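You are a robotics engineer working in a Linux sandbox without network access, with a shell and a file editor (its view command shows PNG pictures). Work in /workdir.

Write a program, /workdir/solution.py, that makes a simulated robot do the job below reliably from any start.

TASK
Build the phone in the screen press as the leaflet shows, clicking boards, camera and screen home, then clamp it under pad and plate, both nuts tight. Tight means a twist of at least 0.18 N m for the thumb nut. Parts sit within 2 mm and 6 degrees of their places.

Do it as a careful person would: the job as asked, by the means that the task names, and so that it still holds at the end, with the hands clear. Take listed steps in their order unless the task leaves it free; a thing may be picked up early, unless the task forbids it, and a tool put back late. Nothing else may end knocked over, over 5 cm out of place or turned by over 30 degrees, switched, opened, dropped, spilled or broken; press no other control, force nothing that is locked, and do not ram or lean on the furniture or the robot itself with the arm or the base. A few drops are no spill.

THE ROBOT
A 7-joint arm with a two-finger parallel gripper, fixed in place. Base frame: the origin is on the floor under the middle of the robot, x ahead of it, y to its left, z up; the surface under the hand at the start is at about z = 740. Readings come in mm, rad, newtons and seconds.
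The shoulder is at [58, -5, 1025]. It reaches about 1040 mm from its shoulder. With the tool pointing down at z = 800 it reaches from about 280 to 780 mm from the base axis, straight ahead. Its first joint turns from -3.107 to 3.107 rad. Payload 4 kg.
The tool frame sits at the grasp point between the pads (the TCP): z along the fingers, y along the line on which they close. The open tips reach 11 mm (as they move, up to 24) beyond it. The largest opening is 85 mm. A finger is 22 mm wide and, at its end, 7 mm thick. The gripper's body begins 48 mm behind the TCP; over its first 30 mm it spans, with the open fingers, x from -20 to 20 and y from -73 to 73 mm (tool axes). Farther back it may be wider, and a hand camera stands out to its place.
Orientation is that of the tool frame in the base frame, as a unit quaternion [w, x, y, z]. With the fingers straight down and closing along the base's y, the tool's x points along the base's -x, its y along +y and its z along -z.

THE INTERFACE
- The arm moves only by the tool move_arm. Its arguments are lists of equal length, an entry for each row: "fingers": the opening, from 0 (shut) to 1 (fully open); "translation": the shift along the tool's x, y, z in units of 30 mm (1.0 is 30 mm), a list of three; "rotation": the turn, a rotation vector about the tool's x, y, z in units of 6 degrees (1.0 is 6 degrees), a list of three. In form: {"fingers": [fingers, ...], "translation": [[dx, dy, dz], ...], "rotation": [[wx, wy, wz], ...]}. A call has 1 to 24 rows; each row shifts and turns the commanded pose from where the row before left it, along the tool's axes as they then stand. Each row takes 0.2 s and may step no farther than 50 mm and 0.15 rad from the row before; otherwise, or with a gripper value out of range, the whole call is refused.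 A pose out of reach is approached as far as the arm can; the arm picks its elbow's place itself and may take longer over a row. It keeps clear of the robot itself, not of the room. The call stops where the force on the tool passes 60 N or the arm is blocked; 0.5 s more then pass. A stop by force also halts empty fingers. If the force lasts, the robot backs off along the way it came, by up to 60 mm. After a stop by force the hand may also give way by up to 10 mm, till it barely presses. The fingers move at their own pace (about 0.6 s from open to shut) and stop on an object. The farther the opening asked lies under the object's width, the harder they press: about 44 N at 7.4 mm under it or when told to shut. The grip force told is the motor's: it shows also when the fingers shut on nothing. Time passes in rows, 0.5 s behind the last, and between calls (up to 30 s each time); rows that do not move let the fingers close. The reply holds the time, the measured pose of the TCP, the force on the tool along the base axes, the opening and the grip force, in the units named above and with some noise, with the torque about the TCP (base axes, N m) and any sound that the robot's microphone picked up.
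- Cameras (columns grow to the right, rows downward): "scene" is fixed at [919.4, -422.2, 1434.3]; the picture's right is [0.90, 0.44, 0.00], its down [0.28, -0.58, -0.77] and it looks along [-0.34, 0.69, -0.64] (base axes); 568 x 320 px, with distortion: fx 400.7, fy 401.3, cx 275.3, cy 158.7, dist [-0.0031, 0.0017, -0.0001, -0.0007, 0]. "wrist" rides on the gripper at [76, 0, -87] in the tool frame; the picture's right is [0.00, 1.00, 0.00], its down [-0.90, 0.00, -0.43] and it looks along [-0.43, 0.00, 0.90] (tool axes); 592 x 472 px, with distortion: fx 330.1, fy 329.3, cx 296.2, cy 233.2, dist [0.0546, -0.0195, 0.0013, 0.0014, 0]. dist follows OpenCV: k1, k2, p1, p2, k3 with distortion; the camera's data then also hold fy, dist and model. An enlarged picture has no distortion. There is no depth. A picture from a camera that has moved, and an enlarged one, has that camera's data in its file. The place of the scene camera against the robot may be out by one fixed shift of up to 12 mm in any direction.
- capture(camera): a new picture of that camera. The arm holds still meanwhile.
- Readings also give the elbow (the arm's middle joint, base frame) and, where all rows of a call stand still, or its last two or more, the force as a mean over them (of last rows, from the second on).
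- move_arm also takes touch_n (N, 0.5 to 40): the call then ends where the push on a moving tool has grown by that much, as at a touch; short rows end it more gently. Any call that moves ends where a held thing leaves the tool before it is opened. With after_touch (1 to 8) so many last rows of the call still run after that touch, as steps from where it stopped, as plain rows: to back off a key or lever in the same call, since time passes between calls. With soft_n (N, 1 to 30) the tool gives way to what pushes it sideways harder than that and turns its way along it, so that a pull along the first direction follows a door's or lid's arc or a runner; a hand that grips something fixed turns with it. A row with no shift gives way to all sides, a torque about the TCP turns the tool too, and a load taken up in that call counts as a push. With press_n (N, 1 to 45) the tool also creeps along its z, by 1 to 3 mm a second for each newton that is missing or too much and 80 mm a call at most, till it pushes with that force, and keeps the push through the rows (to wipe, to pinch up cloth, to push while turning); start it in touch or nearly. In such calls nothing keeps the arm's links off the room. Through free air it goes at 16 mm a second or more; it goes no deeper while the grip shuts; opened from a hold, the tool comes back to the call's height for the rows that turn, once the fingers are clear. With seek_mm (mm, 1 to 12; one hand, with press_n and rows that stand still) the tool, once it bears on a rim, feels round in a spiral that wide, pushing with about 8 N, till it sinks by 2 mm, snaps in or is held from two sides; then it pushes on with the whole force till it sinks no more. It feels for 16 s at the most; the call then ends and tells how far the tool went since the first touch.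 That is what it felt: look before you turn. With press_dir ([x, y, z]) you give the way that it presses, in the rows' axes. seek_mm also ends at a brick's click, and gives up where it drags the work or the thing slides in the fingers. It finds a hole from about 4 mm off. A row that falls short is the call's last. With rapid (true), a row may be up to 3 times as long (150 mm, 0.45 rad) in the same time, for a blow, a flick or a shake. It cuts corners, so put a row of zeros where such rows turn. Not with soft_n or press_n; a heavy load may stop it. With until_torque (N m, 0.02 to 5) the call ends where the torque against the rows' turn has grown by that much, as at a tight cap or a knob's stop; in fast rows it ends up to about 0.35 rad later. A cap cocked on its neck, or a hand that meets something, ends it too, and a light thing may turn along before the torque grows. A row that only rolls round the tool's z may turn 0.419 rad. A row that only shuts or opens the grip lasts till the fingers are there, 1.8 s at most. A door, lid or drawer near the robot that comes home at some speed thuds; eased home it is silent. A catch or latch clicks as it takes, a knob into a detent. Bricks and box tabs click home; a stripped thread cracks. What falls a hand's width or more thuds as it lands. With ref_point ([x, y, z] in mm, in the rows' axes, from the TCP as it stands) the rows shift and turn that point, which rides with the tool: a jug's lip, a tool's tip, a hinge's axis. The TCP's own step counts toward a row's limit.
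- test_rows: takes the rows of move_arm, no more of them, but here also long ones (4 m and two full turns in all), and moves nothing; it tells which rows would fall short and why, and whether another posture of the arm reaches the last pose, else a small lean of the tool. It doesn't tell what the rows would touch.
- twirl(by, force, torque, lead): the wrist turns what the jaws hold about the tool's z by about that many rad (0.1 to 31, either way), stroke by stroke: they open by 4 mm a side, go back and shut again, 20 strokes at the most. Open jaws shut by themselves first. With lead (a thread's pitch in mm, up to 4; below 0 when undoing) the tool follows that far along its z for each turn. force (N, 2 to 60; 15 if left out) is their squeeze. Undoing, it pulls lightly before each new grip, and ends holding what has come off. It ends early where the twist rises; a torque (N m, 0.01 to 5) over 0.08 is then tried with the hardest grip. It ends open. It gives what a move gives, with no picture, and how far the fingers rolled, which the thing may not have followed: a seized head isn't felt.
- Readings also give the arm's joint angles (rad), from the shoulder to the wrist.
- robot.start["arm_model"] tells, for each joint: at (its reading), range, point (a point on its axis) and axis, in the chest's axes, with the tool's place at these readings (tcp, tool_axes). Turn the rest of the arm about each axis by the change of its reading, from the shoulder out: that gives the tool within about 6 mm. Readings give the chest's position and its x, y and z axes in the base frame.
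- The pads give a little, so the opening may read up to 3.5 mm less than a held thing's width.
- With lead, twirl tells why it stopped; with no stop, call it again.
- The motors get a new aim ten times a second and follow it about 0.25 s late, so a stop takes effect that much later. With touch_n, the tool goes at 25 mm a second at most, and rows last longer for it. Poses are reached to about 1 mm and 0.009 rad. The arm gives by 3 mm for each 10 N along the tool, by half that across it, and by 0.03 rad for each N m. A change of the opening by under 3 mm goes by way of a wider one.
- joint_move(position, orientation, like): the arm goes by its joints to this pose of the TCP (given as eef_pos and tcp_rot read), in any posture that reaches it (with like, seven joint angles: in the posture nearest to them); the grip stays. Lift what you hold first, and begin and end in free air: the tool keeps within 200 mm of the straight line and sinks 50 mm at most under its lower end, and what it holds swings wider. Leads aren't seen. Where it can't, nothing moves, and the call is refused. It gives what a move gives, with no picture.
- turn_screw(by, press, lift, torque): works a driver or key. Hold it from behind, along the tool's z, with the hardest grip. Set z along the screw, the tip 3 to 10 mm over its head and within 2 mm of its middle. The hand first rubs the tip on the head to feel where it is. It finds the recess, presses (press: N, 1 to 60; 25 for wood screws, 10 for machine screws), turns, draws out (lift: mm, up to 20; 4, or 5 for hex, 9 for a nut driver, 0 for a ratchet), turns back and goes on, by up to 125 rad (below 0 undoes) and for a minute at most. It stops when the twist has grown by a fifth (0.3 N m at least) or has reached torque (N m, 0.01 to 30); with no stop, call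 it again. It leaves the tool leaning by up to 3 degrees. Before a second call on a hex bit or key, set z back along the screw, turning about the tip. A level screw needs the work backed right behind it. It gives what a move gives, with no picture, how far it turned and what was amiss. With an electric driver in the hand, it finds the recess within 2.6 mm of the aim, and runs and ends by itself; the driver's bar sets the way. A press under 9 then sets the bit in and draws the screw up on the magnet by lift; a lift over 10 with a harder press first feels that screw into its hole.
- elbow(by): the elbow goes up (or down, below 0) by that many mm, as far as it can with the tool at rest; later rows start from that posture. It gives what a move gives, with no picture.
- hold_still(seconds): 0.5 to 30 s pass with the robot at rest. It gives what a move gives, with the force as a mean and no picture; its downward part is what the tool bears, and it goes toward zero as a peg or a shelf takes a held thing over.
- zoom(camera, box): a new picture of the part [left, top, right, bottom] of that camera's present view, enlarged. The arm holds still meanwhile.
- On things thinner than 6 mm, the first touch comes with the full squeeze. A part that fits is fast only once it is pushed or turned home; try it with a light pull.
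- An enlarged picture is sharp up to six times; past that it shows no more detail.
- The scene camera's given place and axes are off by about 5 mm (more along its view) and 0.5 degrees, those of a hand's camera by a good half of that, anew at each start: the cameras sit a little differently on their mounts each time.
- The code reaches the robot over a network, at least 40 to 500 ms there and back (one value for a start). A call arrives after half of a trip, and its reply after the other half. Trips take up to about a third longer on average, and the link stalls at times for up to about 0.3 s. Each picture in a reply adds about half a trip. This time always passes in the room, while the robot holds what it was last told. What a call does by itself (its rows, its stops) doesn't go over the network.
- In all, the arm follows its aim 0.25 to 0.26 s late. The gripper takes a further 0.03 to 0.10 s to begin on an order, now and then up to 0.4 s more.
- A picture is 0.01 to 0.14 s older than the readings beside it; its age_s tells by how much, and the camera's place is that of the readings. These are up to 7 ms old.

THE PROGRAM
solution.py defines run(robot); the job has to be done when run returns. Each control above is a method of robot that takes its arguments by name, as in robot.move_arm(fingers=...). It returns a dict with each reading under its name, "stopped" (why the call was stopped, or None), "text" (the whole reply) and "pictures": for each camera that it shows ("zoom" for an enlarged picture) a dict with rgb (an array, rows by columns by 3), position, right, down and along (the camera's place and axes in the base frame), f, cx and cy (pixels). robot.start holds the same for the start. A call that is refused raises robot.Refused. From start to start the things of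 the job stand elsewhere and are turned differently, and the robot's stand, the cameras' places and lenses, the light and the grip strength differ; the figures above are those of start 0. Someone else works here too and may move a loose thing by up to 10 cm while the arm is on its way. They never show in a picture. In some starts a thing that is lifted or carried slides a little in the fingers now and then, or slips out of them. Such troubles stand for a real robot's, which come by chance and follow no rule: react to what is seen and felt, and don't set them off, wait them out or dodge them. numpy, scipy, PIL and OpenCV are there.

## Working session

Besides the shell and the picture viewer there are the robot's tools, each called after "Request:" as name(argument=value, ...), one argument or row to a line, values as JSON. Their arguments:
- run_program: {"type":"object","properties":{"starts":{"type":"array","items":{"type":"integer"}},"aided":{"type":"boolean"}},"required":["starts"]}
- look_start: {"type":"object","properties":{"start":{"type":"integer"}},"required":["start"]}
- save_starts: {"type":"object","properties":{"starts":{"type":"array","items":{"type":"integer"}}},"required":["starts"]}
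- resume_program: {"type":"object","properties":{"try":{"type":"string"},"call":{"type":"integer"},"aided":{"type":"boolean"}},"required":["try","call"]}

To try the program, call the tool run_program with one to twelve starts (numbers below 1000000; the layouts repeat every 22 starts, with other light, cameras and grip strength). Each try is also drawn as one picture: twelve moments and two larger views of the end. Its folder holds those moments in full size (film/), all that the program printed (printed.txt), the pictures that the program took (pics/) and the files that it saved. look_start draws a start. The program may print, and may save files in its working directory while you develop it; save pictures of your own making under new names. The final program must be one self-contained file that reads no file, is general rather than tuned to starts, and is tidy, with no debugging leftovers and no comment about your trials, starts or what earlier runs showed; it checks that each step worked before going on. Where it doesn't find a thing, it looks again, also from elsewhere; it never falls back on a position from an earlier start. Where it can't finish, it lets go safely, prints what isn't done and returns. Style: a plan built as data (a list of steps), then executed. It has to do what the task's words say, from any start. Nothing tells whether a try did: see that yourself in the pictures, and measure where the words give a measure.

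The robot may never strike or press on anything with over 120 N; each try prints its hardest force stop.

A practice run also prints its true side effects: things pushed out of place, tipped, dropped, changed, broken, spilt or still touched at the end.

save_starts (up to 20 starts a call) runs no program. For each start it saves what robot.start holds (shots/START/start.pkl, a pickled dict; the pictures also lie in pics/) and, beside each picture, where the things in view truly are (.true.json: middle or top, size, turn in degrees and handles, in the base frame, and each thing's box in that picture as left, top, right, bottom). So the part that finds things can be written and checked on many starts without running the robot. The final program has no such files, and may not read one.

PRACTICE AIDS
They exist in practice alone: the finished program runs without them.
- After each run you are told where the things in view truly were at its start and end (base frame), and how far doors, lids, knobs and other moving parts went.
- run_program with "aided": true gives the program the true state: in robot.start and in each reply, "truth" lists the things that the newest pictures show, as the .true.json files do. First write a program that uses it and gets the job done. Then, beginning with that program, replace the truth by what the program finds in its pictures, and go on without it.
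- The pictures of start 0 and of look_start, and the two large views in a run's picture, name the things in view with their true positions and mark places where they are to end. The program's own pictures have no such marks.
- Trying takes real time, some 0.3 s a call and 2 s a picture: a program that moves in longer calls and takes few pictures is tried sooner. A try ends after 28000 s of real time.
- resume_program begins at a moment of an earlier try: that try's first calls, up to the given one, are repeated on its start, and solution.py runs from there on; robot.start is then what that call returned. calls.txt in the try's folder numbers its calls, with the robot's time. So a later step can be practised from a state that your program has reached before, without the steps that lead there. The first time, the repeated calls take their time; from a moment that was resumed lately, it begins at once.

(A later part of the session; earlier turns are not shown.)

```bash
cd /workdir; wc -l src/*.py; cat src/80_job.py
```

```text
   147 src/10_geometry.py
   294 src/20_arm.py
   287 src/30_models.py
   460 src/40_vision.py
   169 src/50_bench.py
   245 src/60_finder.py
   342 src/70_hands.py
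   364 src/80_job.py
  2308 total
# ------------------------------------------------------------------ the plan

@dataclass(frozen=True)
class Step:
    """One step of the leaflet.

    `place` is where the thing belongs on the thing named by `on`, `depths` how
    far down its sides it may be gripped, `start` the height from which it is
    lowered by feel, and `pushes` the spots on it that are then pushed.
    """
    action: str
    thing: str = None
    on: str = "housing"
    place: tuple = None
    depths: tuple = (2.95,)
    start: float = 4.5
    slack: float = 1.85
    pushes: tuple = ((0, 0, PART_HEIGHT),)
    clicks: bool = False
    tries: int = 10

    def __str__(self):
        return self.action.replace("_", " ") + (f" ({self.thing})" if self.thing else "")


SCREEN_TOP = PRESS_TOP + 10.1
PLATE_TOP = SCREEN_TOP + 16
NUT_ON_STUD = STUD_TOP - 1.6
NUT_OPENING = 38.0
TIGHT, MOST_TWIST = 0.23, 0.5
IN_PLACE = 1.3

PLAN = [
    Step("get_bearings"),
    Step("seat", "housing", "press", (0, 0, PRESS_TOP), depths=(3.6,), start=6, slack=1.0, pushes=((-8, 0, FLOOR),)),
    Step("seat", "main board", place=(41.85, -8.15, FLOOR), clicks=True),
    Step("seat", "card reader", place=(32.65, 20.4, FLOOR)),
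    Step("seat", "camera", place=(51.4, 20.4, FLOOR), clicks=True),
    Step("seat", "charging board", place=(-49.75, 1.85, FLOOR), clicks=True),
    Step("seat", "motor", place=(-49.75, 21.1, FLOOR)),
    Step("seat", "speaker", place=(-49.75, -19.45, FLOOR)),
    Step("seat", "battery", place=(-8.05, 0, FLOOR)),
    Step("seat", "screen", place=(0, 0, RIM_TOP), depths=(3.4,), pushes=((-40, 0, 4.8), (40, 0, 4.8)), clicks=True),
    Step("seat", "pad", "press", (0, 0, SCREEN_TOP), depths=(5.5, 4.5), slack=1.5, pushes=()),
    Step("seat", "plate", "press", (0, 0, SCREEN_TOP + 8), depths=(6,), start=18, slack=1.5, pushes=()),
    Step("run_down", "nut 1", "press", (-STUD_X, 0, NUT_ON_STUD), start=4, slack=0.8),
    Step("run_down", "nut 2", "press", (STUD_X, 0, NUT_ON_STUD), start=4, slack=0.8),
    Step("tighten", tries=3),
]

# The order of the first looks: what may lie on top of other things comes before them.
THINGS = ["battery", "main board", "housing", "screen", "plate", "charging board", "camera", "card reader",
          "motor", "speaker", "pad", "nut 1", "nut 2"]


class Job:
    """Carries out the steps, and raises Trouble for one that did not work."""

    def __init__(self, robot):
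        self.arm, self.bench = Arm(robot), Bench(THINGS)
        self.eyes = Eyes(robot, self.arm, self.bench)
        self.finder = Finder(robot, self.arm, self.bench, self.eyes)
        self.hands = Hands(self.arm, self.bench, self.eyes)
        self.things = self.bench.things
        self.done = set()
        self.clicked = set()

    def get_bearings(self, step):
        self.finder.get_bearings()

    def places(self, step):
        """The poses in which the thing is in its place."""
        model = self.things[step.thing].model
        period = 30 if isinstance(model, Nut) else 180 if model.symmetric else 360
        return [self.things[step.on].pose @ shift(*step.place) @ turn(Z, angle) for angle in range(0, 360, period)]

    def nearest_place(self, step, pose):
        return min(self.places(step), key=lambda place: angle_between(place, pose))

    def near_place(self, step, pose, across, upright):
        miss = difference(self.nearest_place(step, pose), pose)
        return np.linalg.norm(miss[:2]) < across and abs(miss[2]) < upright and abs(math.degrees(miss[5])) < 3 * across

    def direct_way(self, step):
        """The best grip that both picks the thing up and puts it in place: grip, pose and lack of finger room."""
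        thing, hands = self.things[step.thing], self.hands
        if not thing.face_up:
            return None
        if isinstance(thing.model, Nut):
            grips = [nut_grip(thing.model, angle, 0) for angle in range(0, 360, 30)] if thing.grounded else []
        elif step.on == "press":
            grips = flat_grips(thing.model, step.depths, (0, 15, -15)) if tilt_of(thing.pose) < 12 else []
        else:
            grips = flat_grips(thing.model, step.depths) if thing.grounded else []
        relief, ways = self.bench.relief(thing), []
        for grip in [grip for grip in grips if hands.can_pick(thing, grip, relief)][:12]:
            for place in self.places(step):
                lack = max(-hands.room(grip, place, relief, grip.width + 5), 0)
                if lack < 3:
                    wrist = abs(self.arm.posture(grip.tool(place))[6])
                    ways.append((grip.cost + 3 * lack + angle_between(thing.pose, place) / 200 + wrist / 4,
                                 grip, place, lack))
        return min(ways, key=lambda way: way[0])[1:] if ways else None

    def clear_away(self, thing, depth=0):
        """Take a thing out of the way or out of an awkward place, and before it whatever hinders that."""
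        for other in self.bench.lying_on(thing):
            if not other.fitted and depth < 3:
                self.finder.find(other)
                self.clear_away(other, depth + 1)
        if not self.hands.move_aside(thing):
            neighbours = [other for other in self.bench.known(thing) if not other.fitted
                          and np.linalg.norm(other.middle - thing.middle) < thing.model.radius + other.model.radius + 25]
            if depth > 1 or not neighbours:
                thing.missed_at += (thing.middle,)
                raise Trouble(f"there is no way to grip the {thing.name}")
            other = min(neighbours, key=lambda other: np.linalg.norm(other.middle - thing.middle) + other.model.radius)
            self.finder.find(other)
            self.clear_away(other, depth + 1)
        self.finder.find(thing)

    def fetch(self, step):
        """Pick the thing up and hold it over its place; gives that place and the lack of finger room there."""
        thing = self.things[step.thing]
        for _ in range(7):
            if on_top := [other for other in self.bench.lying_on(thing) if not other.fitted]:
                self.finder.find(on_top[0])
                if on_top[0] in self.bench.lying_on(thing):
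                    self.clear_away(on_top[0], 1)
                self.finder.find(thing)
            elif way := self.direct_way(step):
                break
            else:
                self.clear_away(thing)
        else:
            raise Trouble(f"the {thing.name} does not come to lie in a way that suits")
        grip, place, lack = way
        self.hands.pick(thing, grip)
        self.hands.bring(place, step.start + 4.5)
        self.hands.gauge()
        base = self.things[step.on]
        view = self.eyes.snap(outline_of(base.model, base.pose))
        view = view.without([thing] + [other for other in self.bench.higher(base, base.pose) if other.fitted])
        pose, quality = fit_level(base.model, base.pose, [view], 2.5)
        note('   base', base.name, 'q', quality, difference(base.pose, pose)[[0, 1, 5]] * (1, 1, 57), 'lack', lack)
        if base is self.bench.press and quality < 0.12:
            raise Trouble("the press is no longer where it was seen")
        if base is not self.bench.press and quality > 0.4:
            place, base.pose = pose @ inverse(base.pose) @ place, pose
        return place, lack

    def seat(self, step):
        """Lay the thing in its place and push it home."""
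        thing, arm = self.things[step.thing], self.arm
        snaps = arm.snaps
        try:
            if thing not in self.clicked:
                self.finder.find(thing)
                if not (thing.face_up and self.near_place(step, thing.pose, IN_PLACE, 1.0)):
                    place, lack = self.fetch(step)
                    if self.hands.lower(place, step.start, max(step.slack, 0.6 + lack)) and not step.pushes:
                        self.hands.align(place)
                    self.hands.let_go()
            place = self.nearest_place(step, thing.pose)
            for force in (8, 18, 30):
                heights = [self.hands.push(place @ shift(*spot), force) for spot in step.pushes]
                if any(abs(height) > 2.0 for height in heights):
                    self.clicked.discard(thing)
                    raise Trouble(f"the {thing.name} does not lie flat in its place")
                silent = step.clicks and arm.snaps == snaps and thing not in self.clicked
                if not silent and all(height < 0.9 for height in heights):
                    break
            else:
                raise Trouble(f"the {thing.name} does not go home")
        finally:
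            if arm.snaps > snaps:
                self.clicked.add(thing)
        thing.pose, thing.fitted = place, True
        self.check_assembly(step)

    def still_in_place(self, step, views):
        thing = self.things[step.thing]
        on_top = [other for other in self.bench.lying_on(thing) if other.fitted]
        if any(other.model.radius > 0.8 * thing.model.radius for other in on_top):
            return True
        pose, quality = fit_level(thing.model, thing.pose, [view.without(on_top) for view in views], 2.5)
        note('   check', thing.name, 'q', quality, (inverse(self.nearest_place(step, pose)) @ pose)[:2, 3]) if step not in self.done or quality < 0.3 else None
        if quality > 0.22 and self.near_place(step, pose, IN_PLACE, 1.0):
            thing.pose = pose
            return True
        return bool(on_top) or thing in self.clicked or any(
            self.finder.adopt(thing, [self.finder.observe(thing, pose, 5, aside)]) and thing.face_up
            and self.near_place(step, thing.pose, IN_PLACE, 1.5)
            for aside in (0, 60))

    def check_assembly(self, latest):
        """Look at all that shows in the press; a step whose thing is out of place has to be done again."""
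        views = self.finder.review()
        for step in PLAN:
            if step.action == "seat" and (step in self.done or step is latest) and not self.still_in_place(step, views):
                self.things[step.thing].fitted = False
                self.done.discard(step)
        if not self.things[latest.thing].fitted:
            raise Trouble(f"the {latest.thing} is not in its place")

    def height_on_stud(self, step):
        """How high the nut is seen above the plate."""
        nut, press = self.things[step.thing], self.bench.press
        views = self.eyes.look(nut.middle, 24)
        starts = [press.pose @ shift(step.place[0], 0, z) for z in np.arange(PLATE_TOP, STUD_TOP + 1, 2)]
        pose, quality = best_of(fit(nut.model, start, views, 1.5, 5, 3) for start in starts)
        x, y, z = carry(inverse(press.pose), place_of(pose))
        note('   nut on stud q', quality, np.array([x, y, z - PLATE_TOP]), tilt_of(pose), against_truth(nut, pose))
        if quality < SURE or math.hypot(x - step.place[0], y) > 3 or tilt_of(pose) > 8:
            raise Trouble(f"the {nut.name} is not on its stud")
        nut.pose = level_pose(place_of(pose), yaw_of(press.pose))
        return z - PLATE_TOP

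    def reach_for(self, nut, yaw):
        """Set the open fingers round a nut that is on its stud."""
        arm, tool = self.arm, nut_grip(nut.model, yaw, 0).tool(nut.pose)
        arm.set_gap(NUT_OPENING)
        arm.travel(shift(z=14) @ tool, self.bench.relief(), headroom=4)
        if arm.line(tool, touch_n=5)["stopped"]:
            raise Trouble(f"the fingers met something beside the {nut.name}")
        arm.settle(tool)

    def spin_down(self, nut, depth):
        """Turn the nut that much farther down its thread, or until it resists."""
        if not self.hands.held:
            self.reach_for(nut, -90)
        self.hands.held = self.hands.grip = None
        if self.arm.twirl(2 * math.pi * depth / THREAD_PITCH):
            nut.pose = shift(z=-depth) @ nut.pose
        self.arm.set_gap(NUT_OPENING)
        self.arm.rise(20)

    def run_down(self, step):
        """Start the nut on its stud and turn it down, but not yet onto the plate."""
        nut, press = self.things[step.thing], self.bench.press
        self.finder.find(nut)
        miss = place_of(nut.pose) - carry(press.pose, step.place)
        if np.linalg.norm(flat(miss)) > 4 or miss[2] > -1.0 or tilt_of(nut.pose) > 15:
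            place, _ = self.fetch(step)
            if not self.hands.lower(place, step.start, step.slack):
                raise Trouble(f"the {nut.name} does not settle on its stud")
            nut.pose = level_pose(place_of(self.hands.lie()), yaw_of(press.pose))
            self.spin_down(nut, 2.5)
        for _ in range(4):
            height = self.height_on_stud(step)
            if height < 2.7:
                nut.fitted = True
                return
            self.spin_down(nut, height - 1.9)
        raise Trouble(f"the {nut.name} does not go down its stud")

    def feel_nuts(self, nuts):
        """How high the nuts are above the plate, by touch."""
        for nut in nuts:
            nut.pose = shift(z=self.hands.feel_height(nut.pose @ shift(z=nut.model.size[2]))) @ nut.pose
        heights = [nut.pose[2, 3] - self.bench.press.pose[2, 3] - PLATE_TOP for nut in nuts]
        note('   nut heights', np.array(heights))
        return heights

    def level_nuts(self, nuts):
        """Bring both nuts to one height, just clear of the plate, so that they will not tilt it."""
        for _ in range(4):
            heights = self.feel_nuts(nuts)
            level = np.clip(min(heights), 0.0, 0.2)
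            if max(heights) < level + 0.25:
                return
            for nut, height in zip(nuts, heights):
                if height > level + 0.1:
                    self.spin_down(nut, height - level)

    def wring(self, nut):
        """Turn the nut a little with the hardest grip; tells whether it held fast against a twist that is tight."""
        arm = self.arm
        self.reach_for(nut, -45)
        arm.set_gap(0)
        if abs(arm.gap - nut.model.size[0]) > 3.5:
            raise Trouble(f"the {nut.name} is not between the fingers")
        twist, forced = arm.wring(MOST_TWIST)
        arm.set_gap(NUT_OPENING)
        arm.rise(20)
        return twist > MOST_TWIST or (twist > TIGHT and forced > 0.9)

    def tighten(self, step):
        """Tighten the nuts by turns, until each has held fast three times running."""
        nuts = [self.things[other.thing] for other in PLAN if other.action == "run_down"]
        self.finder.review()
        self.level_nuts(nuts)
        held = dict.fromkeys(nuts, 0)
        for _ in range(18):
            for nut in [nut for nut in nuts if held[nut] < 3]:
                held[nut] = held[nut] + 1 if self.wring(nut) else 0
                if held[nut]:
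                    self.finder.review()
        if min(held.values()) < 3 or max(self.feel_nuts(nuts)) > 0.5:
            raise Trouble("the nuts do not come tight on the plate")
        if self.arm.snaps - self.arm.pops < len(self.clicked):
            self.hands.push(self.bench.press.pose @ shift(z=PLATE_TOP), 30)
        if self.arm.snaps - self.arm.pops < len(self.clicked):
            raise Trouble("a part has come unclipped under the plate")

    def free_hand(self):
        """Put down what is still held, and rise clear."""
        arm, hands = self.arm, self.hands
        thing = hands.held
        arm.aim = arm.pose
        if hands.holds():
            arm.rise(6)
            rest = hands.resting_place(thing, hands.grip, self.bench.free_spots(thing), self.bench.relief(thing))
            if rest is None:
                arm.touch_down(80)
                hands.let_go()
            else:
                hands.set_down(rest)
        elif arm.grip > 5 and arm.gap > 3:
            arm.touch_down(80)
            arm.set_gap(arm.gap + 10)
        if hands.held:
            ground = self.bench.relief(thing).heights(thing.middle[None])[0]
            thing.pose, thing.tumbled = level_pose((*thing.middle[:2], ground), yaw_of(thing.pose)), True
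            hands.held = hands.grip = None
        arm.rise(15)

    @staticmethod
    def attempt(title, action, *arguments):
        """Tells whether the action went through."""
        try:
            action(*arguments)
        except Exception as error:
            print(f"{title}: {error}")
            note(traceback.format_exc()[-350:]) if not isinstance(error, Trouble) else None
            return False
        return True

    def recover(self):
        """After a mishap: get the hand free, and see whether the press still stands where it did."""
        any(self.attempt("letting go", self.free_hand) for _ in range(3))
        if PLAN[0] in self.done:
            self.attempt("looking at the press", self.finder.review)

    def withdraw(self):
        self.free_hand()
        if self.bench.leaflet is not None:
            self.arm.open_clear(self.bench.relief())
            self.arm.travel(self.bench.board @ shift(0, -90, 230) @ pointing_down(-90), self.bench.relief())


def run(robot):
    job = Job(robot)
    tries = {step: step.tries for step in PLAN}
    while (step := next((step for step in PLAN if step not in job.done), None)) and tries[step]:
        tries[step] -= 1
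        note('==', step, clock())
        if job.attempt(step, getattr(job, step.action), step):
            job.done.add(step)
        else:
            job.recover()
    job.attempt("withdrawing", job.withdraw)
    left = [str(step) for step in PLAN if step not in job.done]
    print("Not done: " + ", ".join(left) if left else "The phone is built and clamped.")
```

```bash
cd /workdir; cat src/60_finder.py src/70_hands.py
```

```text
# ------------------------------------------------------------------- finding

# Where the camera stands and what it looks at, in the job board's frame. The last two show the leaflet.
SURVEY = [((-430, 0, 450), (-230, 0, 0)), ((-170, 0, 450), (30, 0, 0)), ((90, -20, 450), (290, 0, 0)),
          ((-80, 0, 450), (-280, 0, 0)), ((330, -40, 450), (130, 0, 0)),
          ((280, -110, 450), (-20, 240, 100)), ((170, -110, 450), (-20, 240, 100))]
SEARCH_AREA = (470, 270)
SURE, CLEAR = 0.3, 0.6
UNSEEN = (None, 0.0, None, None)


def facing_away(pose):
    """The level pose of the press or board that has its y away from the robot."""
    return level_pose(place_of(pose), yaw_of(pose) + 180 * (pose[:3, 1] @ flat(place_of(pose)) < 0))


def fit_level(model, pose, views, window):
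    return fit(model, pose, views, window, 0.01, 0.01)


class Finder:
    """Finds things and keeps the bench up to date."""

    def __init__(self, robot, arm, bench, eyes):
        self.robot, self.arm, self.bench, self.eyes = robot, arm, bench, eyes

    def press_sightings(self):
        """Where the press seems to be: in the scene picture, then in pictures from above."""
        frames = [turn(Z, heading) @ shift(z=NOMINAL_TABLE) for heading in (20, 60, -20, -60, 100, -100)]
        from_above = (self.eyes.overview(*carry(frame, [(560, 130, 460), (560, -80, 0)])) for frame in frames)
        for view in itertools.chain([View(self.robot.capture(camera="scene")["pictures"]["scene"])], from_above):
            score, pose = scan(MODELS["press"], [view], shift(400, 0, NOMINAL_TABLE + BOARD_THICKNESS), 650, 1)[0]
            if score > 0.55:
                yield facing_away(pose)

    def survey(self):
        """Find press, job board and leaflet; gives pictures of the whole bench."""
        bench, eyes = self.bench, self.eyes
        self.arm.set_gap(FULL_GAP)
        for guess in self.press_sightings():
            views = [eyes.overview(*carry(guess @ inverse(PRESS_ON_BOARD), station)) for station in SURVEY]
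            eyes.gains = white_balance(views)
            for view in views:
                view.correct(eyes.mount, eyes.gains)
            pose, quality = best_of(locate(MODELS["press"], [views[1], views[k]], guess, 45) for k in (4, 6))
            note('press', desc(pose), 'q', quality, 'gains', eyes.gains)
            if quality > SURE:
                break
        else:
            raise Trouble("the press is nowhere to be seen")
        bench.press.pose = facing_away(pose)
        bench.board = bench.press.pose @ inverse(PRESS_ON_BOARD)
        points = textured_points(*views[-2:])
        points = points[(points[:, 2] > pose[2, 3] + 25) & (np.linalg.norm(points - place_of(pose), axis=1) < 600)]
        anywhere_behind = bench.board @ shift(0, 160, 0) @ turn(X, 60) @ shift(y=LEAFLET[1] / 2), (330, LEAFLET[1] / 2)
        bench.leaflet = leaning_sheet(points, bench.board[2, 3]) or anywhere_behind
        note('leaflet', desc(inverse(bench.board) @ bench.leaflet[0]), bench.leaflet[1])
        return views[:-2]

    def feel_press(self):
        """The height of the press's top, by touch."""
        arm, press = self.arm, self.bench.press
        arm.set_gap(0)
        heights = []
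        for x in (-25, 25):
            start = 18 if not heights else heights[0] - press.pose[2, 3] - PRESS_TOP + 6
            tool = press.pose @ shift(x, 0, PRESS_TOP + start + tip_depth(0)) @ pointing_down(-90)
            arm.travel(tool, self.bench.relief(), headroom=-10 if heights else 14)
            rest_force = arm.rest_force()
            if not arm.touch_down(36):
                raise Trouble("the press is not where it was seen")
            arm.bear(3, rest_force)
            heights.append(arm.tip()[2])
            arm.back_off(6)
        arm.rise(50)
        note('touch', np.array(heights))
        return np.mean(heights) if np.ptp(heights) < 1.5 else min(heights)

    def get_bearings(self):
        """Survey the bench, calibrate the hand camera on the press and look at every thing."""
        bench, eyes, press = self.bench, self.eyes, self.bench.press
        survey = self.survey()
        views = [view for aside in (-90, 0, 90) for view in eyes.look(carry(press.pose, Z * PRESS_TOP), 100, aside)]
        press.pose[2, 3] = self.feel_press() - PRESS_TOP
        press.pose, eyes.mount = calibrate(press.model, press.pose, views)
        quality = fit_level(press.model, press.pose, views, 1)[1]
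        note('press', desc(press.pose), 'q', quality, 'mount', place_of(eyes.mount), np.degrees(rotation_vector(eyes.mount)))
        if quality < 1.6 * SURE:
            eyes.mount = np.eye(4)
            raise Trouble("the hand camera could not be calibrated")
        for view in survey:
            view.correct(eyes.mount, eyes.gains)
        board = press.pose @ inverse(PRESS_ON_BOARD)
        starts = [(board, 4)] + [(pose, 14) for _, pose in scan(MODELS["board"], survey, board, 120, 2)]
        board, quality = best_of(fit_level(MODELS["board"], pose, survey, window) for pose, window in starts)
        bench.board = facing_away(board)
        note('board', desc(inverse(press.pose) @ bench.board), 'q', quality)
        missing = [thing for thing in bench.things.values()
                   if thing is not press and not self.adopt(thing, self.follow_up(thing, self.first_guesses(thing, survey)))]
        for thing in missing:
            self.search(thing)

    def first_guesses(self, thing, survey):
        """What looks like the thing in the survey; for one too small for that, its block on the job board."""
        board, guesses = self.bench.board, []
        if thing.model.radius > 16:
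            guesses += [pose for _, pose in scan(thing.model, survey, board @ shift(z=8), SEARCH_AREA, 6, 2.0)]
        if thing.name in BLOCKS:
            (x, y), _, height = BLOCKS[thing.name]
            guesses.insert(min(len(guesses), 2), board @ shift(x, y, BOARD_THICKNESS + height))
        return guesses

    def follow_up(self, thing, guesses):
        """Sightings from a close look at one guess after the other."""
        for guess in guesses:
            under_leaflet = Relief(0, [self.bench.leaflet]).heights(place_of(guess)[None])[0] > guess[2, 3] + 15
            if not under_leaflet and not self.taken(thing, guess):
                yield self.observe(thing, guess, 18)

    def taken(self, thing, pose):
        """Whether another thing is known to be just there."""
        return any(np.linalg.norm(other.middle - thing.model.middle(pose)) < 14
                   for other in self.bench.known(thing) if other.model is thing.model)

    def identify(self, thing, views, guess, reach):
        """How the thing lies in those pictures: pose, quality and the side that is up."""
        face, *others = thing.sides
        pose, quality = locate(face, views, guess, reach)
        if isinstance(face, Nut):
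            return pose, quality, face
        quality *= np.interp(credit(face, pose, views, None), (0, 1), (0 if thing.tumbled else 0.5, 1))
        if quality < CLEAR:
            pose, quality = best_of([(pose, quality), rummage(face, views, pose if quality > SURE else guess, reach)])
        if not (thing.tumbled and others):
            return pose, quality, face
        results = [(pose, quality * shows_marks(face, pose, views), face)]
        for side in others if results[0][1] < CLEAR else ():
            pose, quality = rummage(side, views, guess, reach, self.bench.relief(thing))
            results.append((pose, 1.1 * quality ** 2, side))
        return best_of(results)

    def observe(self, thing, guess, reach, aside=0.0):
        """A sighting from a close look: pose, quality, the side that is up and the pictures."""
        radius = thing.sides[0].radius
        try:
            views = self.eyes.look(thing.model.middle(guess), radius + reach + 2, aside)
        except Trouble:
            return UNSEEN
        results = [(*self.identify(thing, views, guess, reach), views)]
        cover = [other for other in self.bench.higher(thing, results[0][0] if results[0][1] > SURE else guess)
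                 if np.linalg.norm(other.middle - place_of(guess)) < radius + other.model.radius]
        if cover:
            views = [view.without(cover) for view in views]
            results.append((*self.identify(thing, views, guess, reach), views))
        pose, quality, side, views = best_of(results)
        note('  look', thing.name, 'q', quality, against_truth(replace(thing, model=side), pose), 'side' * thing.sides.index(side))
        if quality > SURE and np.linalg.norm(side.middle(pose) - thing.model.middle(guess)) > reach > 12:
            return self.observe(thing, pose, 12, aside)
        if thing.tumbled:
            quality *= 0.6 ** sum(np.linalg.norm(side.middle(pose) - place) < 6 for place in thing.missed_at)
        return UNSEEN if self.taken(thing, pose) else (pose, quality, side, views)

    def adopt(self, thing, sightings):
        """Take the best sighting for true, as soon as it convinces; tells whether one was good enough."""
        best = UNSEEN
        for count, sighting in enumerate(sightings):
            best = best_of([best, sighting])
            if best[1] > max(SURE, thing.tumbled * (CLEAR - count / 60)):
                break
        pose, quality, side, views = best
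        if quality > SURE:
            thing.model, thing.pose, thing.grounded = side, pose, False
            thing.tumbled &= not thing.face_up or quality < CLEAR
            self.ground(thing, views)
        return quality > SURE

    def ground(self, thing, views):
        """Set the pose level on what is under the thing, if the pictures agree."""
        level = level_pose(place_of(thing.pose), yaw_of(thing.pose))
        under = self.bench.relief(thing, *self.bench.higher(thing, thing.pose))
        heights = under.heights(carry(level, thing.model.hull(5) * 0.7))
        heights = np.unique(heights[abs(heights - level[2, 3]) < 6].round(2))
        if tilt_of(thing.pose) < 12 and 0 < len(heights) < 5:
            pose, level_quality = best_of(fit_level(thing.model, shift(z=z - level[2, 3]) @ level, views, 1.5)
                                          for z in heights)
            note('       level q', level_quality, 'dz', pose[2, 3] - level[2, 3], 'tilt', tilt_of(thing.pose), against_truth(thing, pose))
            quality = fit(thing.model, thing.pose, views, 1.0)[1]
            close = tilt_of(thing.pose) < 4 and abs(pose[2, 3] - level[2, 3]) < 1.6
            if level_quality > (0.5 if close else 0.85) * quality:
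                thing.pose, thing.grounded = pose, True

    def comb(self, thing, point):
        """Sightings from a search of the surroundings of a point."""
        try:
            views = self.eyes.look(point, 120 + thing.model.radius)
        except Trouble:
            return
        relief = self.bench.relief(thing)
        results = []
        for model, height in itertools.product(thing.sides[:1 + thing.tumbled], (8, BOARD_THICKNESS + PRESS_TOP + 4)):
            frame = level_pose((*point[:2], self.bench.board[2, 3] + height), yaw_of(self.bench.board))
            for score, guess in scan(model, views, frame, 125, 8, 1.5):
                if abs(relief.heights(place_of(guess)[None], 8)[0] - guess[2, 3]) < 22:
                    pose, quality = (guess, 1.0) if isinstance(model, Nut) else locate(model, views, guess, 10)
                    plain = model is not thing.sides[0]
                    results.append((quality * score * (0.3 + 0.4 * credit(model, pose, views, relief) if plain else 1), pose))
        note('  comb', thing.name, [(round(q, 2), place_of(p).round()) for q, p in sorted(results, key=lambda r: -r[0])[:4]])
        yield from self.follow_up(thing, [pose for _, pose in sorted(results, key=lambda result: -result[0])[:4]])

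    def search(self, thing):
        """Look where the thing was last seen, then round there, then all over the bench; tells whether it was found."""
        board = self.bench.board
        places = [carry(board, (x, y, BOARD_THICKNESS)) for x in (-360, -180, 0, 180, 360) for y in (-110, 90)]
        close = ()
        if (last := thing.pose) is not None:
            close = (self.observe(thing, last, *look) for look in ((10 if thing.grounded else 25, 0), (25, 70)))
            places = [place_of(last)] + sorted(places, key=lambda place: np.linalg.norm(place - place_of(last)))
        return self.adopt(thing, itertools.chain(close, *(self.comb(thing, place) for place in places)))

    def find(self, thing):
        if not self.search(thing):
            thing.tumbled, thing.missed_at = True, ()
            raise Trouble(f"the {thing.name} is nowhere to be seen")

    def review(self):
        """Measure the press and the housing anew; gives pictures of them."""
        bench, press = self.bench, self.bench.press
        before, inside = press.pose, [thing for thing in bench.known(press) if thing.fitted]
        for aside in (0, 60, 0):
            views = self.eyes.look(carry(press.pose, Z * PRESS_TOP), 80, aside)
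            pose, quality = fit_level(press.model, press.pose, [view.without(inside) for view in views], 4)
            note('  review press q', quality, difference(press.pose, pose) * (1, 1, 1, 57, 57, 57))
            if quality > 0.8 * SURE:
                break
            if aside:
                self.find(press)
                press.pose = facing_away(shift(z=before[2, 3] - press.pose[2, 3]) @ press.pose)
        else:
            raise Trouble("the press cannot be made out")
        press.pose = pose
        for thing in inside:
            thing.pose = pose @ inverse(before) @ thing.pose
        return views


# --------------------------------------------------------------------- hands

SQUEEZE = 5.5
SPREAD = 8.0
NUT_WAIST = 11.0


@dataclass
class Grip:
    """A way to hold a thing: its pose in the tool frame and its width between the pads.

    `rest` is the way up in which it is set down when it is only being moved. With
    `play`, the thing may prove that much wider; `skew` is the angle by which the
    closing fingers swing it round first.
    """
    hold: np.ndarray
    width: float
    rest: np.ndarray
    cost: float = 0.0
    play: float = 0.0
    skew: float = 0.0

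    def tool(self, pose):
        return pose @ inverse(self.hold)

    def swung(self, pose):
        pivot = carry(self.tool(pose), Z * tip_depth(self.width))
        return shift(*pivot) @ turn(Z, self.skew) @ shift(*-pivot) @ pose

    def skewed(self, skew):
        angle = math.radians(abs(skew))
        return replace(self, skew=skew, play=self.width * (1 / math.cos(angle) - 1) + 2 * PAD_HALF_WIDTH * math.tan(angle))

    @property
    def opening(self):
        return min(self.width + self.play + SPREAD, FULL_GAP)


def flat_grips(model, depths, leans=(0,)):
    """Grips across a flat thing, with the fingertips that far down its sides, the best first."""
    grips = []
    for quarter, lean, (rank, depth) in itertools.product(range(4), leans, enumerate(depths)):
< truncated lines 288-293 >
...ts if width + SPREAD < FULL_GAP else ():
            tool = (shift(z=height) @ pointing_down(90 * quarter) @ shift(x=along + low_corner) @ turn(Y, lean)
                    @ shift(z=-tip_depth(width)))
            grips.append(Grip(inverse(tool), width, np.eye(4), rank + abs(lean) / 10 + 6 * abs(along) / length))
    return sorted(grips, key=lambda grip: grip.cost)


def rolling_grips(model):
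    """Steeply leaning grips near one end of a flat thing, which set it down on its other end, just past upright."""
    grips = []
    for quarter, (first, last) in itertools.product(range(4), ((50, -43), (-43, 50))):
        length, width = model.size[quarter % 2], model.size[(quarter + 1) % 2]
        corner = np.sign(first) * np.array([5 - length / 2, 0, 0])
        tool = (shift(z=1.4) @ pointing_down(90 * quarter) @ shift(*corner) @ turn(Y, first)
                @ shift(np.sign(first) * PAD_HALF_WIDTH, 0, -tip_depth(width)))
        rest = resting(model, pointing_down(0) @ turn(Y, last) @ inverse(tool))
        hover = max(-carry(rest @ tool, finger_tips(width))[:, 2].min(), 0)
        grips.append(Grip(inverse(tool), width, shift(z=hover) @ rest, hover))
    return sorted(grips, key=lambda grip: grip.cost)


def nut_grip(nut, spin_angle, lean, past=3.5):
    """A grip across the nut's head, with the fingertips `past` its middle."""
    width = nut.size[0]
    tool = shift(z=NUT_WAIST) @ pointing_down(spin_angle) @ turn(Y, lean) @ shift(z=past - tip_depth(width))
    return Grip(inverse(tool), width, np.eye(4))


def resting(model, pose):
    """That way up, standing on the origin."""
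    return shift(*-flat(model.middle(pose))) @ shift(z=-carry(pose, model.hull())[:, 2].min()) @ pose


def righting_grips(nut, pose):
    """Grips of a nut that lies that way, those first that set it down most nearly upright."""
    grips = []
    for spin_angle, lean in itertools.product(range(0, 360, 12), range(-180, 180, 8)):
        grip = nut_grip(nut, spin_angle, lean, 4.5)
        tool = grip.tool(pose)
        slant, sideways = tilt_of(tool @ FLIP), abs(math.degrees(math.asin(tool[2, 1])))
        if slant > 52 or sideways > 26:
            continue
        for last in {float(np.clip(lean, -most + 8, most)) for most in (54, 46, 38)}:
            cost = max(abs(lean - last) - 10, 0) / 5 + (slant + abs(last)) / 30 + sideways / 6
            grips.append(replace(grip, rest=resting(nut, pointing_down(0) @ turn(Y, last) @ grip.hold), cost=cost))
    return sorted(grips, key=lambda grip: grip.cost)


def snatching_grips(nut, pose):
    """Grips that take a nut from any side, just as it lies."""
    grips, hull = [], carry(pose, nut.hull())
    for heading, lean, past in itertools.product(range(0, 360, 15), (0, 15, 25, 35, 45), (6, 3)):
        across = carry(turn(Z, -heading), hull)[:, 1]
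        width = np.ptp(across)
        waist = carry(pose, Z * NUT_WAIST)
        off_centre = (across.min() + across.max()) / 2 - carry(turn(Z, -heading), waist)[1]
        tool = (shift(*waist) @ pointing_down(heading) @ shift(y=off_centre) @ turn(Y, lean)
                @ shift(z=past - tip_depth(width)))
        grips.append(Grip(inverse(tool) @ pose, nut.size[2], resting(nut, pose), lean / 10 - past / 3, width - nut.size[2]))
    return sorted(grips, key=lambda grip: grip.cost)


def outline_of(model, pose, border=6.0):
    half = model.size[:2] / 2 + border
    return carry(pose, corners((-half[0], half[0]), (-half[1], half[1]), (0, model.size[2])))


class Hands:
    """Picks things up and puts them down."""

    def __init__(self, arm, bench, eyes):
        self.arm, self.bench, self.eyes = arm, bench, eyes
        self.held = self.grip = None

    def room(self, grip, pose, relief, opening):
        """How far the hand stays above everything while it shuts on or lets go of a thing there."""
        tool = grip.tool(pose)
        if not self.arm.reaches(tool):
            return -math.inf
        hands = [hand_points(gap) for gap in spaced(grip.width, opening, 9)]
        return min(relief.clearance(carry(tool, points), margins + 1.2) for points, margins in hands)

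    def can_pick(self, thing, grip, relief):
        return self.room(grip, grip.swung(thing.pose), relief, grip.opening) > 0.3

    def pick(self, thing, grip):
        arm = self.arm
        thing.missed_at += (thing.middle,)
        tool = grip.tool(grip.swung(thing.pose))
        upward = unit(Z - tool[:3, 1] * tool[2, 1])
        arm.set_gap(grip.opening)
        arm.travel(shift(*(12 * upward)) @ tool, self.bench.relief(), headroom=4)
        view = self.eyes.snap(outline_of(thing.model, thing.pose))
        pose, quality = fit_level(thing.model, thing.pose, [view], 2.0)
        note('  pick', thing.name, 'q', quality, 'moved', difference(thing.pose, pose)[:3], 'skew', grip.skew, 'slant', tilt_of(tool @ FLIP), 'cost', grip.cost)
        if quality > 0.2:
            thing.pose, thing.doubted = pose, False
        elif not thing.doubted:
            thing.doubted = True
            raise Trouble(f"the {thing.name} is no longer where it was seen")
        tool = grip.tool(grip.swung(thing.pose))
        if arm.line(shift(*(0.8 * upward)) @ tool, touch_n=4)["stopped"]:
            raise Trouble(f"the fingers met something beside the {thing.name}")
        arm.settle(tool, across=0.9, upright=0.3)
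        arm.set_gap(grip.width - SQUEEZE)
        change = difference(grip.hold, inverse(arm.pose) @ grip.swung(thing.pose)) * (1, 0, 1, 0, 1, 0)
        self.held, thing.fitted, thing.grounded = thing, False, False
        self.grip = Grip(nudged(grip.hold, change), np.clip(arm.gap, grip.width, grip.width + grip.play), grip.rest)
        note('   closed', arm.gap, arm.grip, change[:3], arm.force)
        self.check_grip()
        if arm.rise(8, touch_n=7)["stopped"] and self.holds():
            self.let_go()
            raise Trouble(f"the {thing.name} is caught on something")
        self.check_grip()
        thing.missed_at = ()

    def holds(self):
        return self.held is not None and abs(self.arm.gap - self.grip.width) < 2.5 and self.arm.grip > 5

    def check_grip(self):
        if not self.holds():
            raise Trouble(f"the {self.held.name} is not in the fingers")
        self.held.pose = self.lie()

    def lie(self):
        """The present pose of the held thing."""
        return self.arm.pose @ self.grip.hold

    def bring(self, target, height):
        """Carry the held thing to a point above the target."""
        thing = self.held
        try:
            self.arm.travel(shift(z=height) @ self.grip.tool(target), self.bench.relief(thing),
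                            carry(self.grip.hold, thing.model.hull()), headroom=4)
        finally:
            thing.pose = self.lie()
        self.check_grip()

    def gauge(self):
        """See how the held thing really sits in the fingers."""
        thing = self.held
        view = self.eyes.snap(outline_of(thing.model, thing.pose, 9))
        slides = [shift(*(self.arm.pose[:3, 0] * along)) @ thing.pose for along in (0, 3, -3, 6, -6)]
        results = [fit(thing.model, start, [view], 2.0, 0.2, 2.0) for start in slides]
        pose, quality = max(results, key=lambda result: result[1] - 0.1 * (result is not results[0]))
        note('   gauge q', quality, difference(self.grip.hold, inverse(self.arm.pose) @ pose) * (1, 1, 1, 57, 57, 57), against_truth(thing, pose))
        if quality > 0.2:
            thing.pose, self.grip.hold = pose, inverse(self.arm.pose) @ pose

    def let_go(self):
        self.held.pose = self.lie()
        self.arm.set_gap(self.grip.width + 5)
        self.held = self.grip = None
        self.arm.back_off(12)

    def resting_place(self, thing, grip, spots, relief):
        """A pose on one of the spots in which a thing held that way can be let go, or None."""
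        round_thing = isinstance(thing.model, Nut) or tilt_of(grip.rest) > 45
        for spot in spots:
            rests = [spot @ turn(Z, angle) @ grip.rest for angle in range(0, 360, 30 if round_thing else 180)]
            for rest in sorted(rests, key=lambda pose: angle_between(pose, thing.pose)):
                if self.room(grip, rest, relief, grip.width + 5) > (-1.5 if round_thing else -0.5):
                    return rest
        return None

    def set_down(self, rest):
        self.bring(rest, 9)
        self.arm.touch_down(16)
        self.let_go()

    def relocate(self, thing, grips):
        """Move the thing to a free place with the first grip that will do; tells whether one did."""
        relief, spots = self.bench.relief(thing), self.bench.free_spots(thing)
        for grip in grips:
            if self.can_pick(thing, grip, relief) and (rest := self.resting_place(thing, grip, spots, relief)) is not None:
                note('  aside', thing.name, 'to', desc(inverse(self.bench.board) @ rest))
                self.pick(thing, grip)
                self.set_down(rest)
                return True
        return False

    def tip_over(self, thing, way):
        """Push over a thing that stands on its edge on the board."""
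        arm, way = self.arm, unit(flat(way))
        foot = flat(thing.middle) + Z * (self.bench.board[2, 3] + BOARD_THICKNESS)
        height = np.ptp(carry(thing.pose, thing.model.hull())[:, 2])
        arm.rise(height)
        self.hover(level_pose(foot - 20 * way + Z * max(0.6 * height, 8), heading_of(way)), 20)
        thing.pose, thing.tumbled = level_pose(foot + way * (height / 2 + 2), heading_of(way)), True
        if not arm.touch_down(20):
            arm.line(shift(*(20 * way)) @ arm.aim, touch_n=5)
        arm.back_off(15)

    def turn_over(self, thing):
        """Bring a flat part that is not face up a quarter or half turn on; tells whether it could be gripped for that."""
        on_edge = thing.model is not thing.sides[1]
        if not self.relocate(thing, flat_grips(thing.model, (7, 4)) if on_edge else rolling_grips(thing.model)):
            return False
        self.tip_over(thing, thing.pose[:3, 1 if on_edge else 2])
        return True

    def drag_free(self, thing, grips):
        """Slide a thing a little way off from what it lies against; tells whether that was worth trying."""
        arm, relief = self.arm, self.bench.relief(thing)
        for distance, angle in itertools.product((5, 8, 11, 14), range(0, 360, 45)):
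            way = carry(turn(Z, yaw_of(thing.pose) + angle), X)
            moved = replace(thing, pose=shift(*(way * distance)) @ thing.pose)
            if (relief.clearance(carry(moved.pose, thing.model.hull()), -1) > -0.6
                    and any(self.can_pick(moved, grip, relief) for grip in grips)):
                note('  drag', thing.name, distance, angle)
                self.touch(thing.pose @ shift(z=thing.model.size[2]), 4)
                arm.line(shift(*(way * (distance + 3))) @ arm.aim, step=3, rest=1)
                arm.back_off(15)
                thing.pose = moved.pose
                return True
        return False

    def move_aside(self, thing):
        """Put a thing in a free place, level and easy to reach, turning it toward upright if need be."""
        model = thing.model
        if isinstance(model, Nut):
            return self.relocate(thing, righting_grips(model, thing.pose) + snatching_grips(model, thing.pose))
        depths = (model.size[2] - 1.3, 3.0, 2.5)
        grips = flat_grips(model, depths, (0, 15, -15, 25, -25, 35, 45))
        return ((not thing.face_up and self.turn_over(thing)) or self.relocate(thing, grips)
                or self.drag_free(thing, flat_grips(model, depths[1:2]))
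                or self.relocate(thing, (grip.skewed(skew) for skew in (12, -12, 22, -22, 32, -32) for grip in grips)))

    def lower(self, target, start, slack):
        """Lower the held thing onto the target, feeling round for its seat; tells whether it got there."""
        arm = self.arm
        tool = self.grip.tool(target)
        arm.settle(shift(z=start) @ tool, across=0.25, upright=0.8)
        self.check_grip()
        arm.touch_down(start + 3)
        note('   down', carry(inverse(target), place_of(self.lie())), 'slack', slack, arm.force)
        for radius in (1.1, 1.8):
            if self.lie()[2, 3] - target[2, 3] < slack:
                break
            middle = shift(z=arm.pose[2, 3] - 2 - tool[2, 3]) @ tool
            ring = [shift(*carry(turn(Z, angle), radius * X)) @ middle for angle in range(0, 420, 30)]
            arm.follow([middle, *ring, middle])
            note('   ring', carry(inverse(target), place_of(self.lie())), arm.force)
        return self.lie()[2, 3] - target[2, 3] < slack

    def align(self, target):
        """Lift the held thing just clear of what it was lowered on, and bring it exactly over the target."""
        height = self.lie()[2, 3] - target[2, 3] + 0.7
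        self.arm.settle(shift(z=height) @ self.grip.tool(target), across=0.25)
        note('   align', carry(inverse(target), place_of(self.lie())), self.arm.force)

    def hover(self, spot, height):
        """Bring the tips of the shut fingers that high above a spot."""
        arm = self.arm
        arm.set_gap(0)
        tools = [shift(*(place_of(spot) + Z * tip_depth(0))) @ pointing_down(yaw_of(spot) + 90 * k) for k in range(4)]
        tool = min(tools, key=lambda pose: angle_between(pose, arm.aim) + 999 * (not arm.reaches(pose)))
        arm.travel(shift(z=height) @ tool, self.bench.relief(), headroom=3)

    def touch(self, spot, force):
        """Set the shut fingers on a spot with that force; gives the force reading in free air."""
        arm = self.arm
        self.hover(spot, 7)
        rest_force = arm.rest_force()
        if not arm.touch_down(15):
            raise Trouble("the fingers felt nothing where they were to push")
        arm.bear(force, rest_force)
        return rest_force

    def feel_height(self, spot):
        """How far above a spot the surface is."""
        heights = []
        for _ in range(2):
            self.touch(spot, 3)
            heights.append(self.arm.tip()[2] - spot[2, 3])
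            self.arm.back_off(8)
        return float(np.mean(heights))

    def push(self, spot, force):
        """Push on a spot, rubbing if it stands proud; gives how far above it the fingers came to rest."""
        arm = self.arm
        rest_force = self.touch(spot, 3)
        note('   touch', arm.tip() - place_of(spot), arm.force, arm.snaps)
        if arm.tip()[2] - spot[2, 3] > 0.9:
            middle = arm.aim
            for way in (X, Y):
                arm.follow([shift(*(spot[:3, :3] @ way * reach)) @ middle for reach in (1, 2, 3, 1, -1, -3, -1, 0)])
                note('   rub', arm.tip() - place_of(spot), arm.force, arm.snaps)
        arm.bear(force, rest_force)
        height = arm.tip()[2] - spot[2, 3]
        note('   push', arm.tip() - place_of(spot), arm.force, arm.snaps)
        arm.back_off(8)
        return height
```

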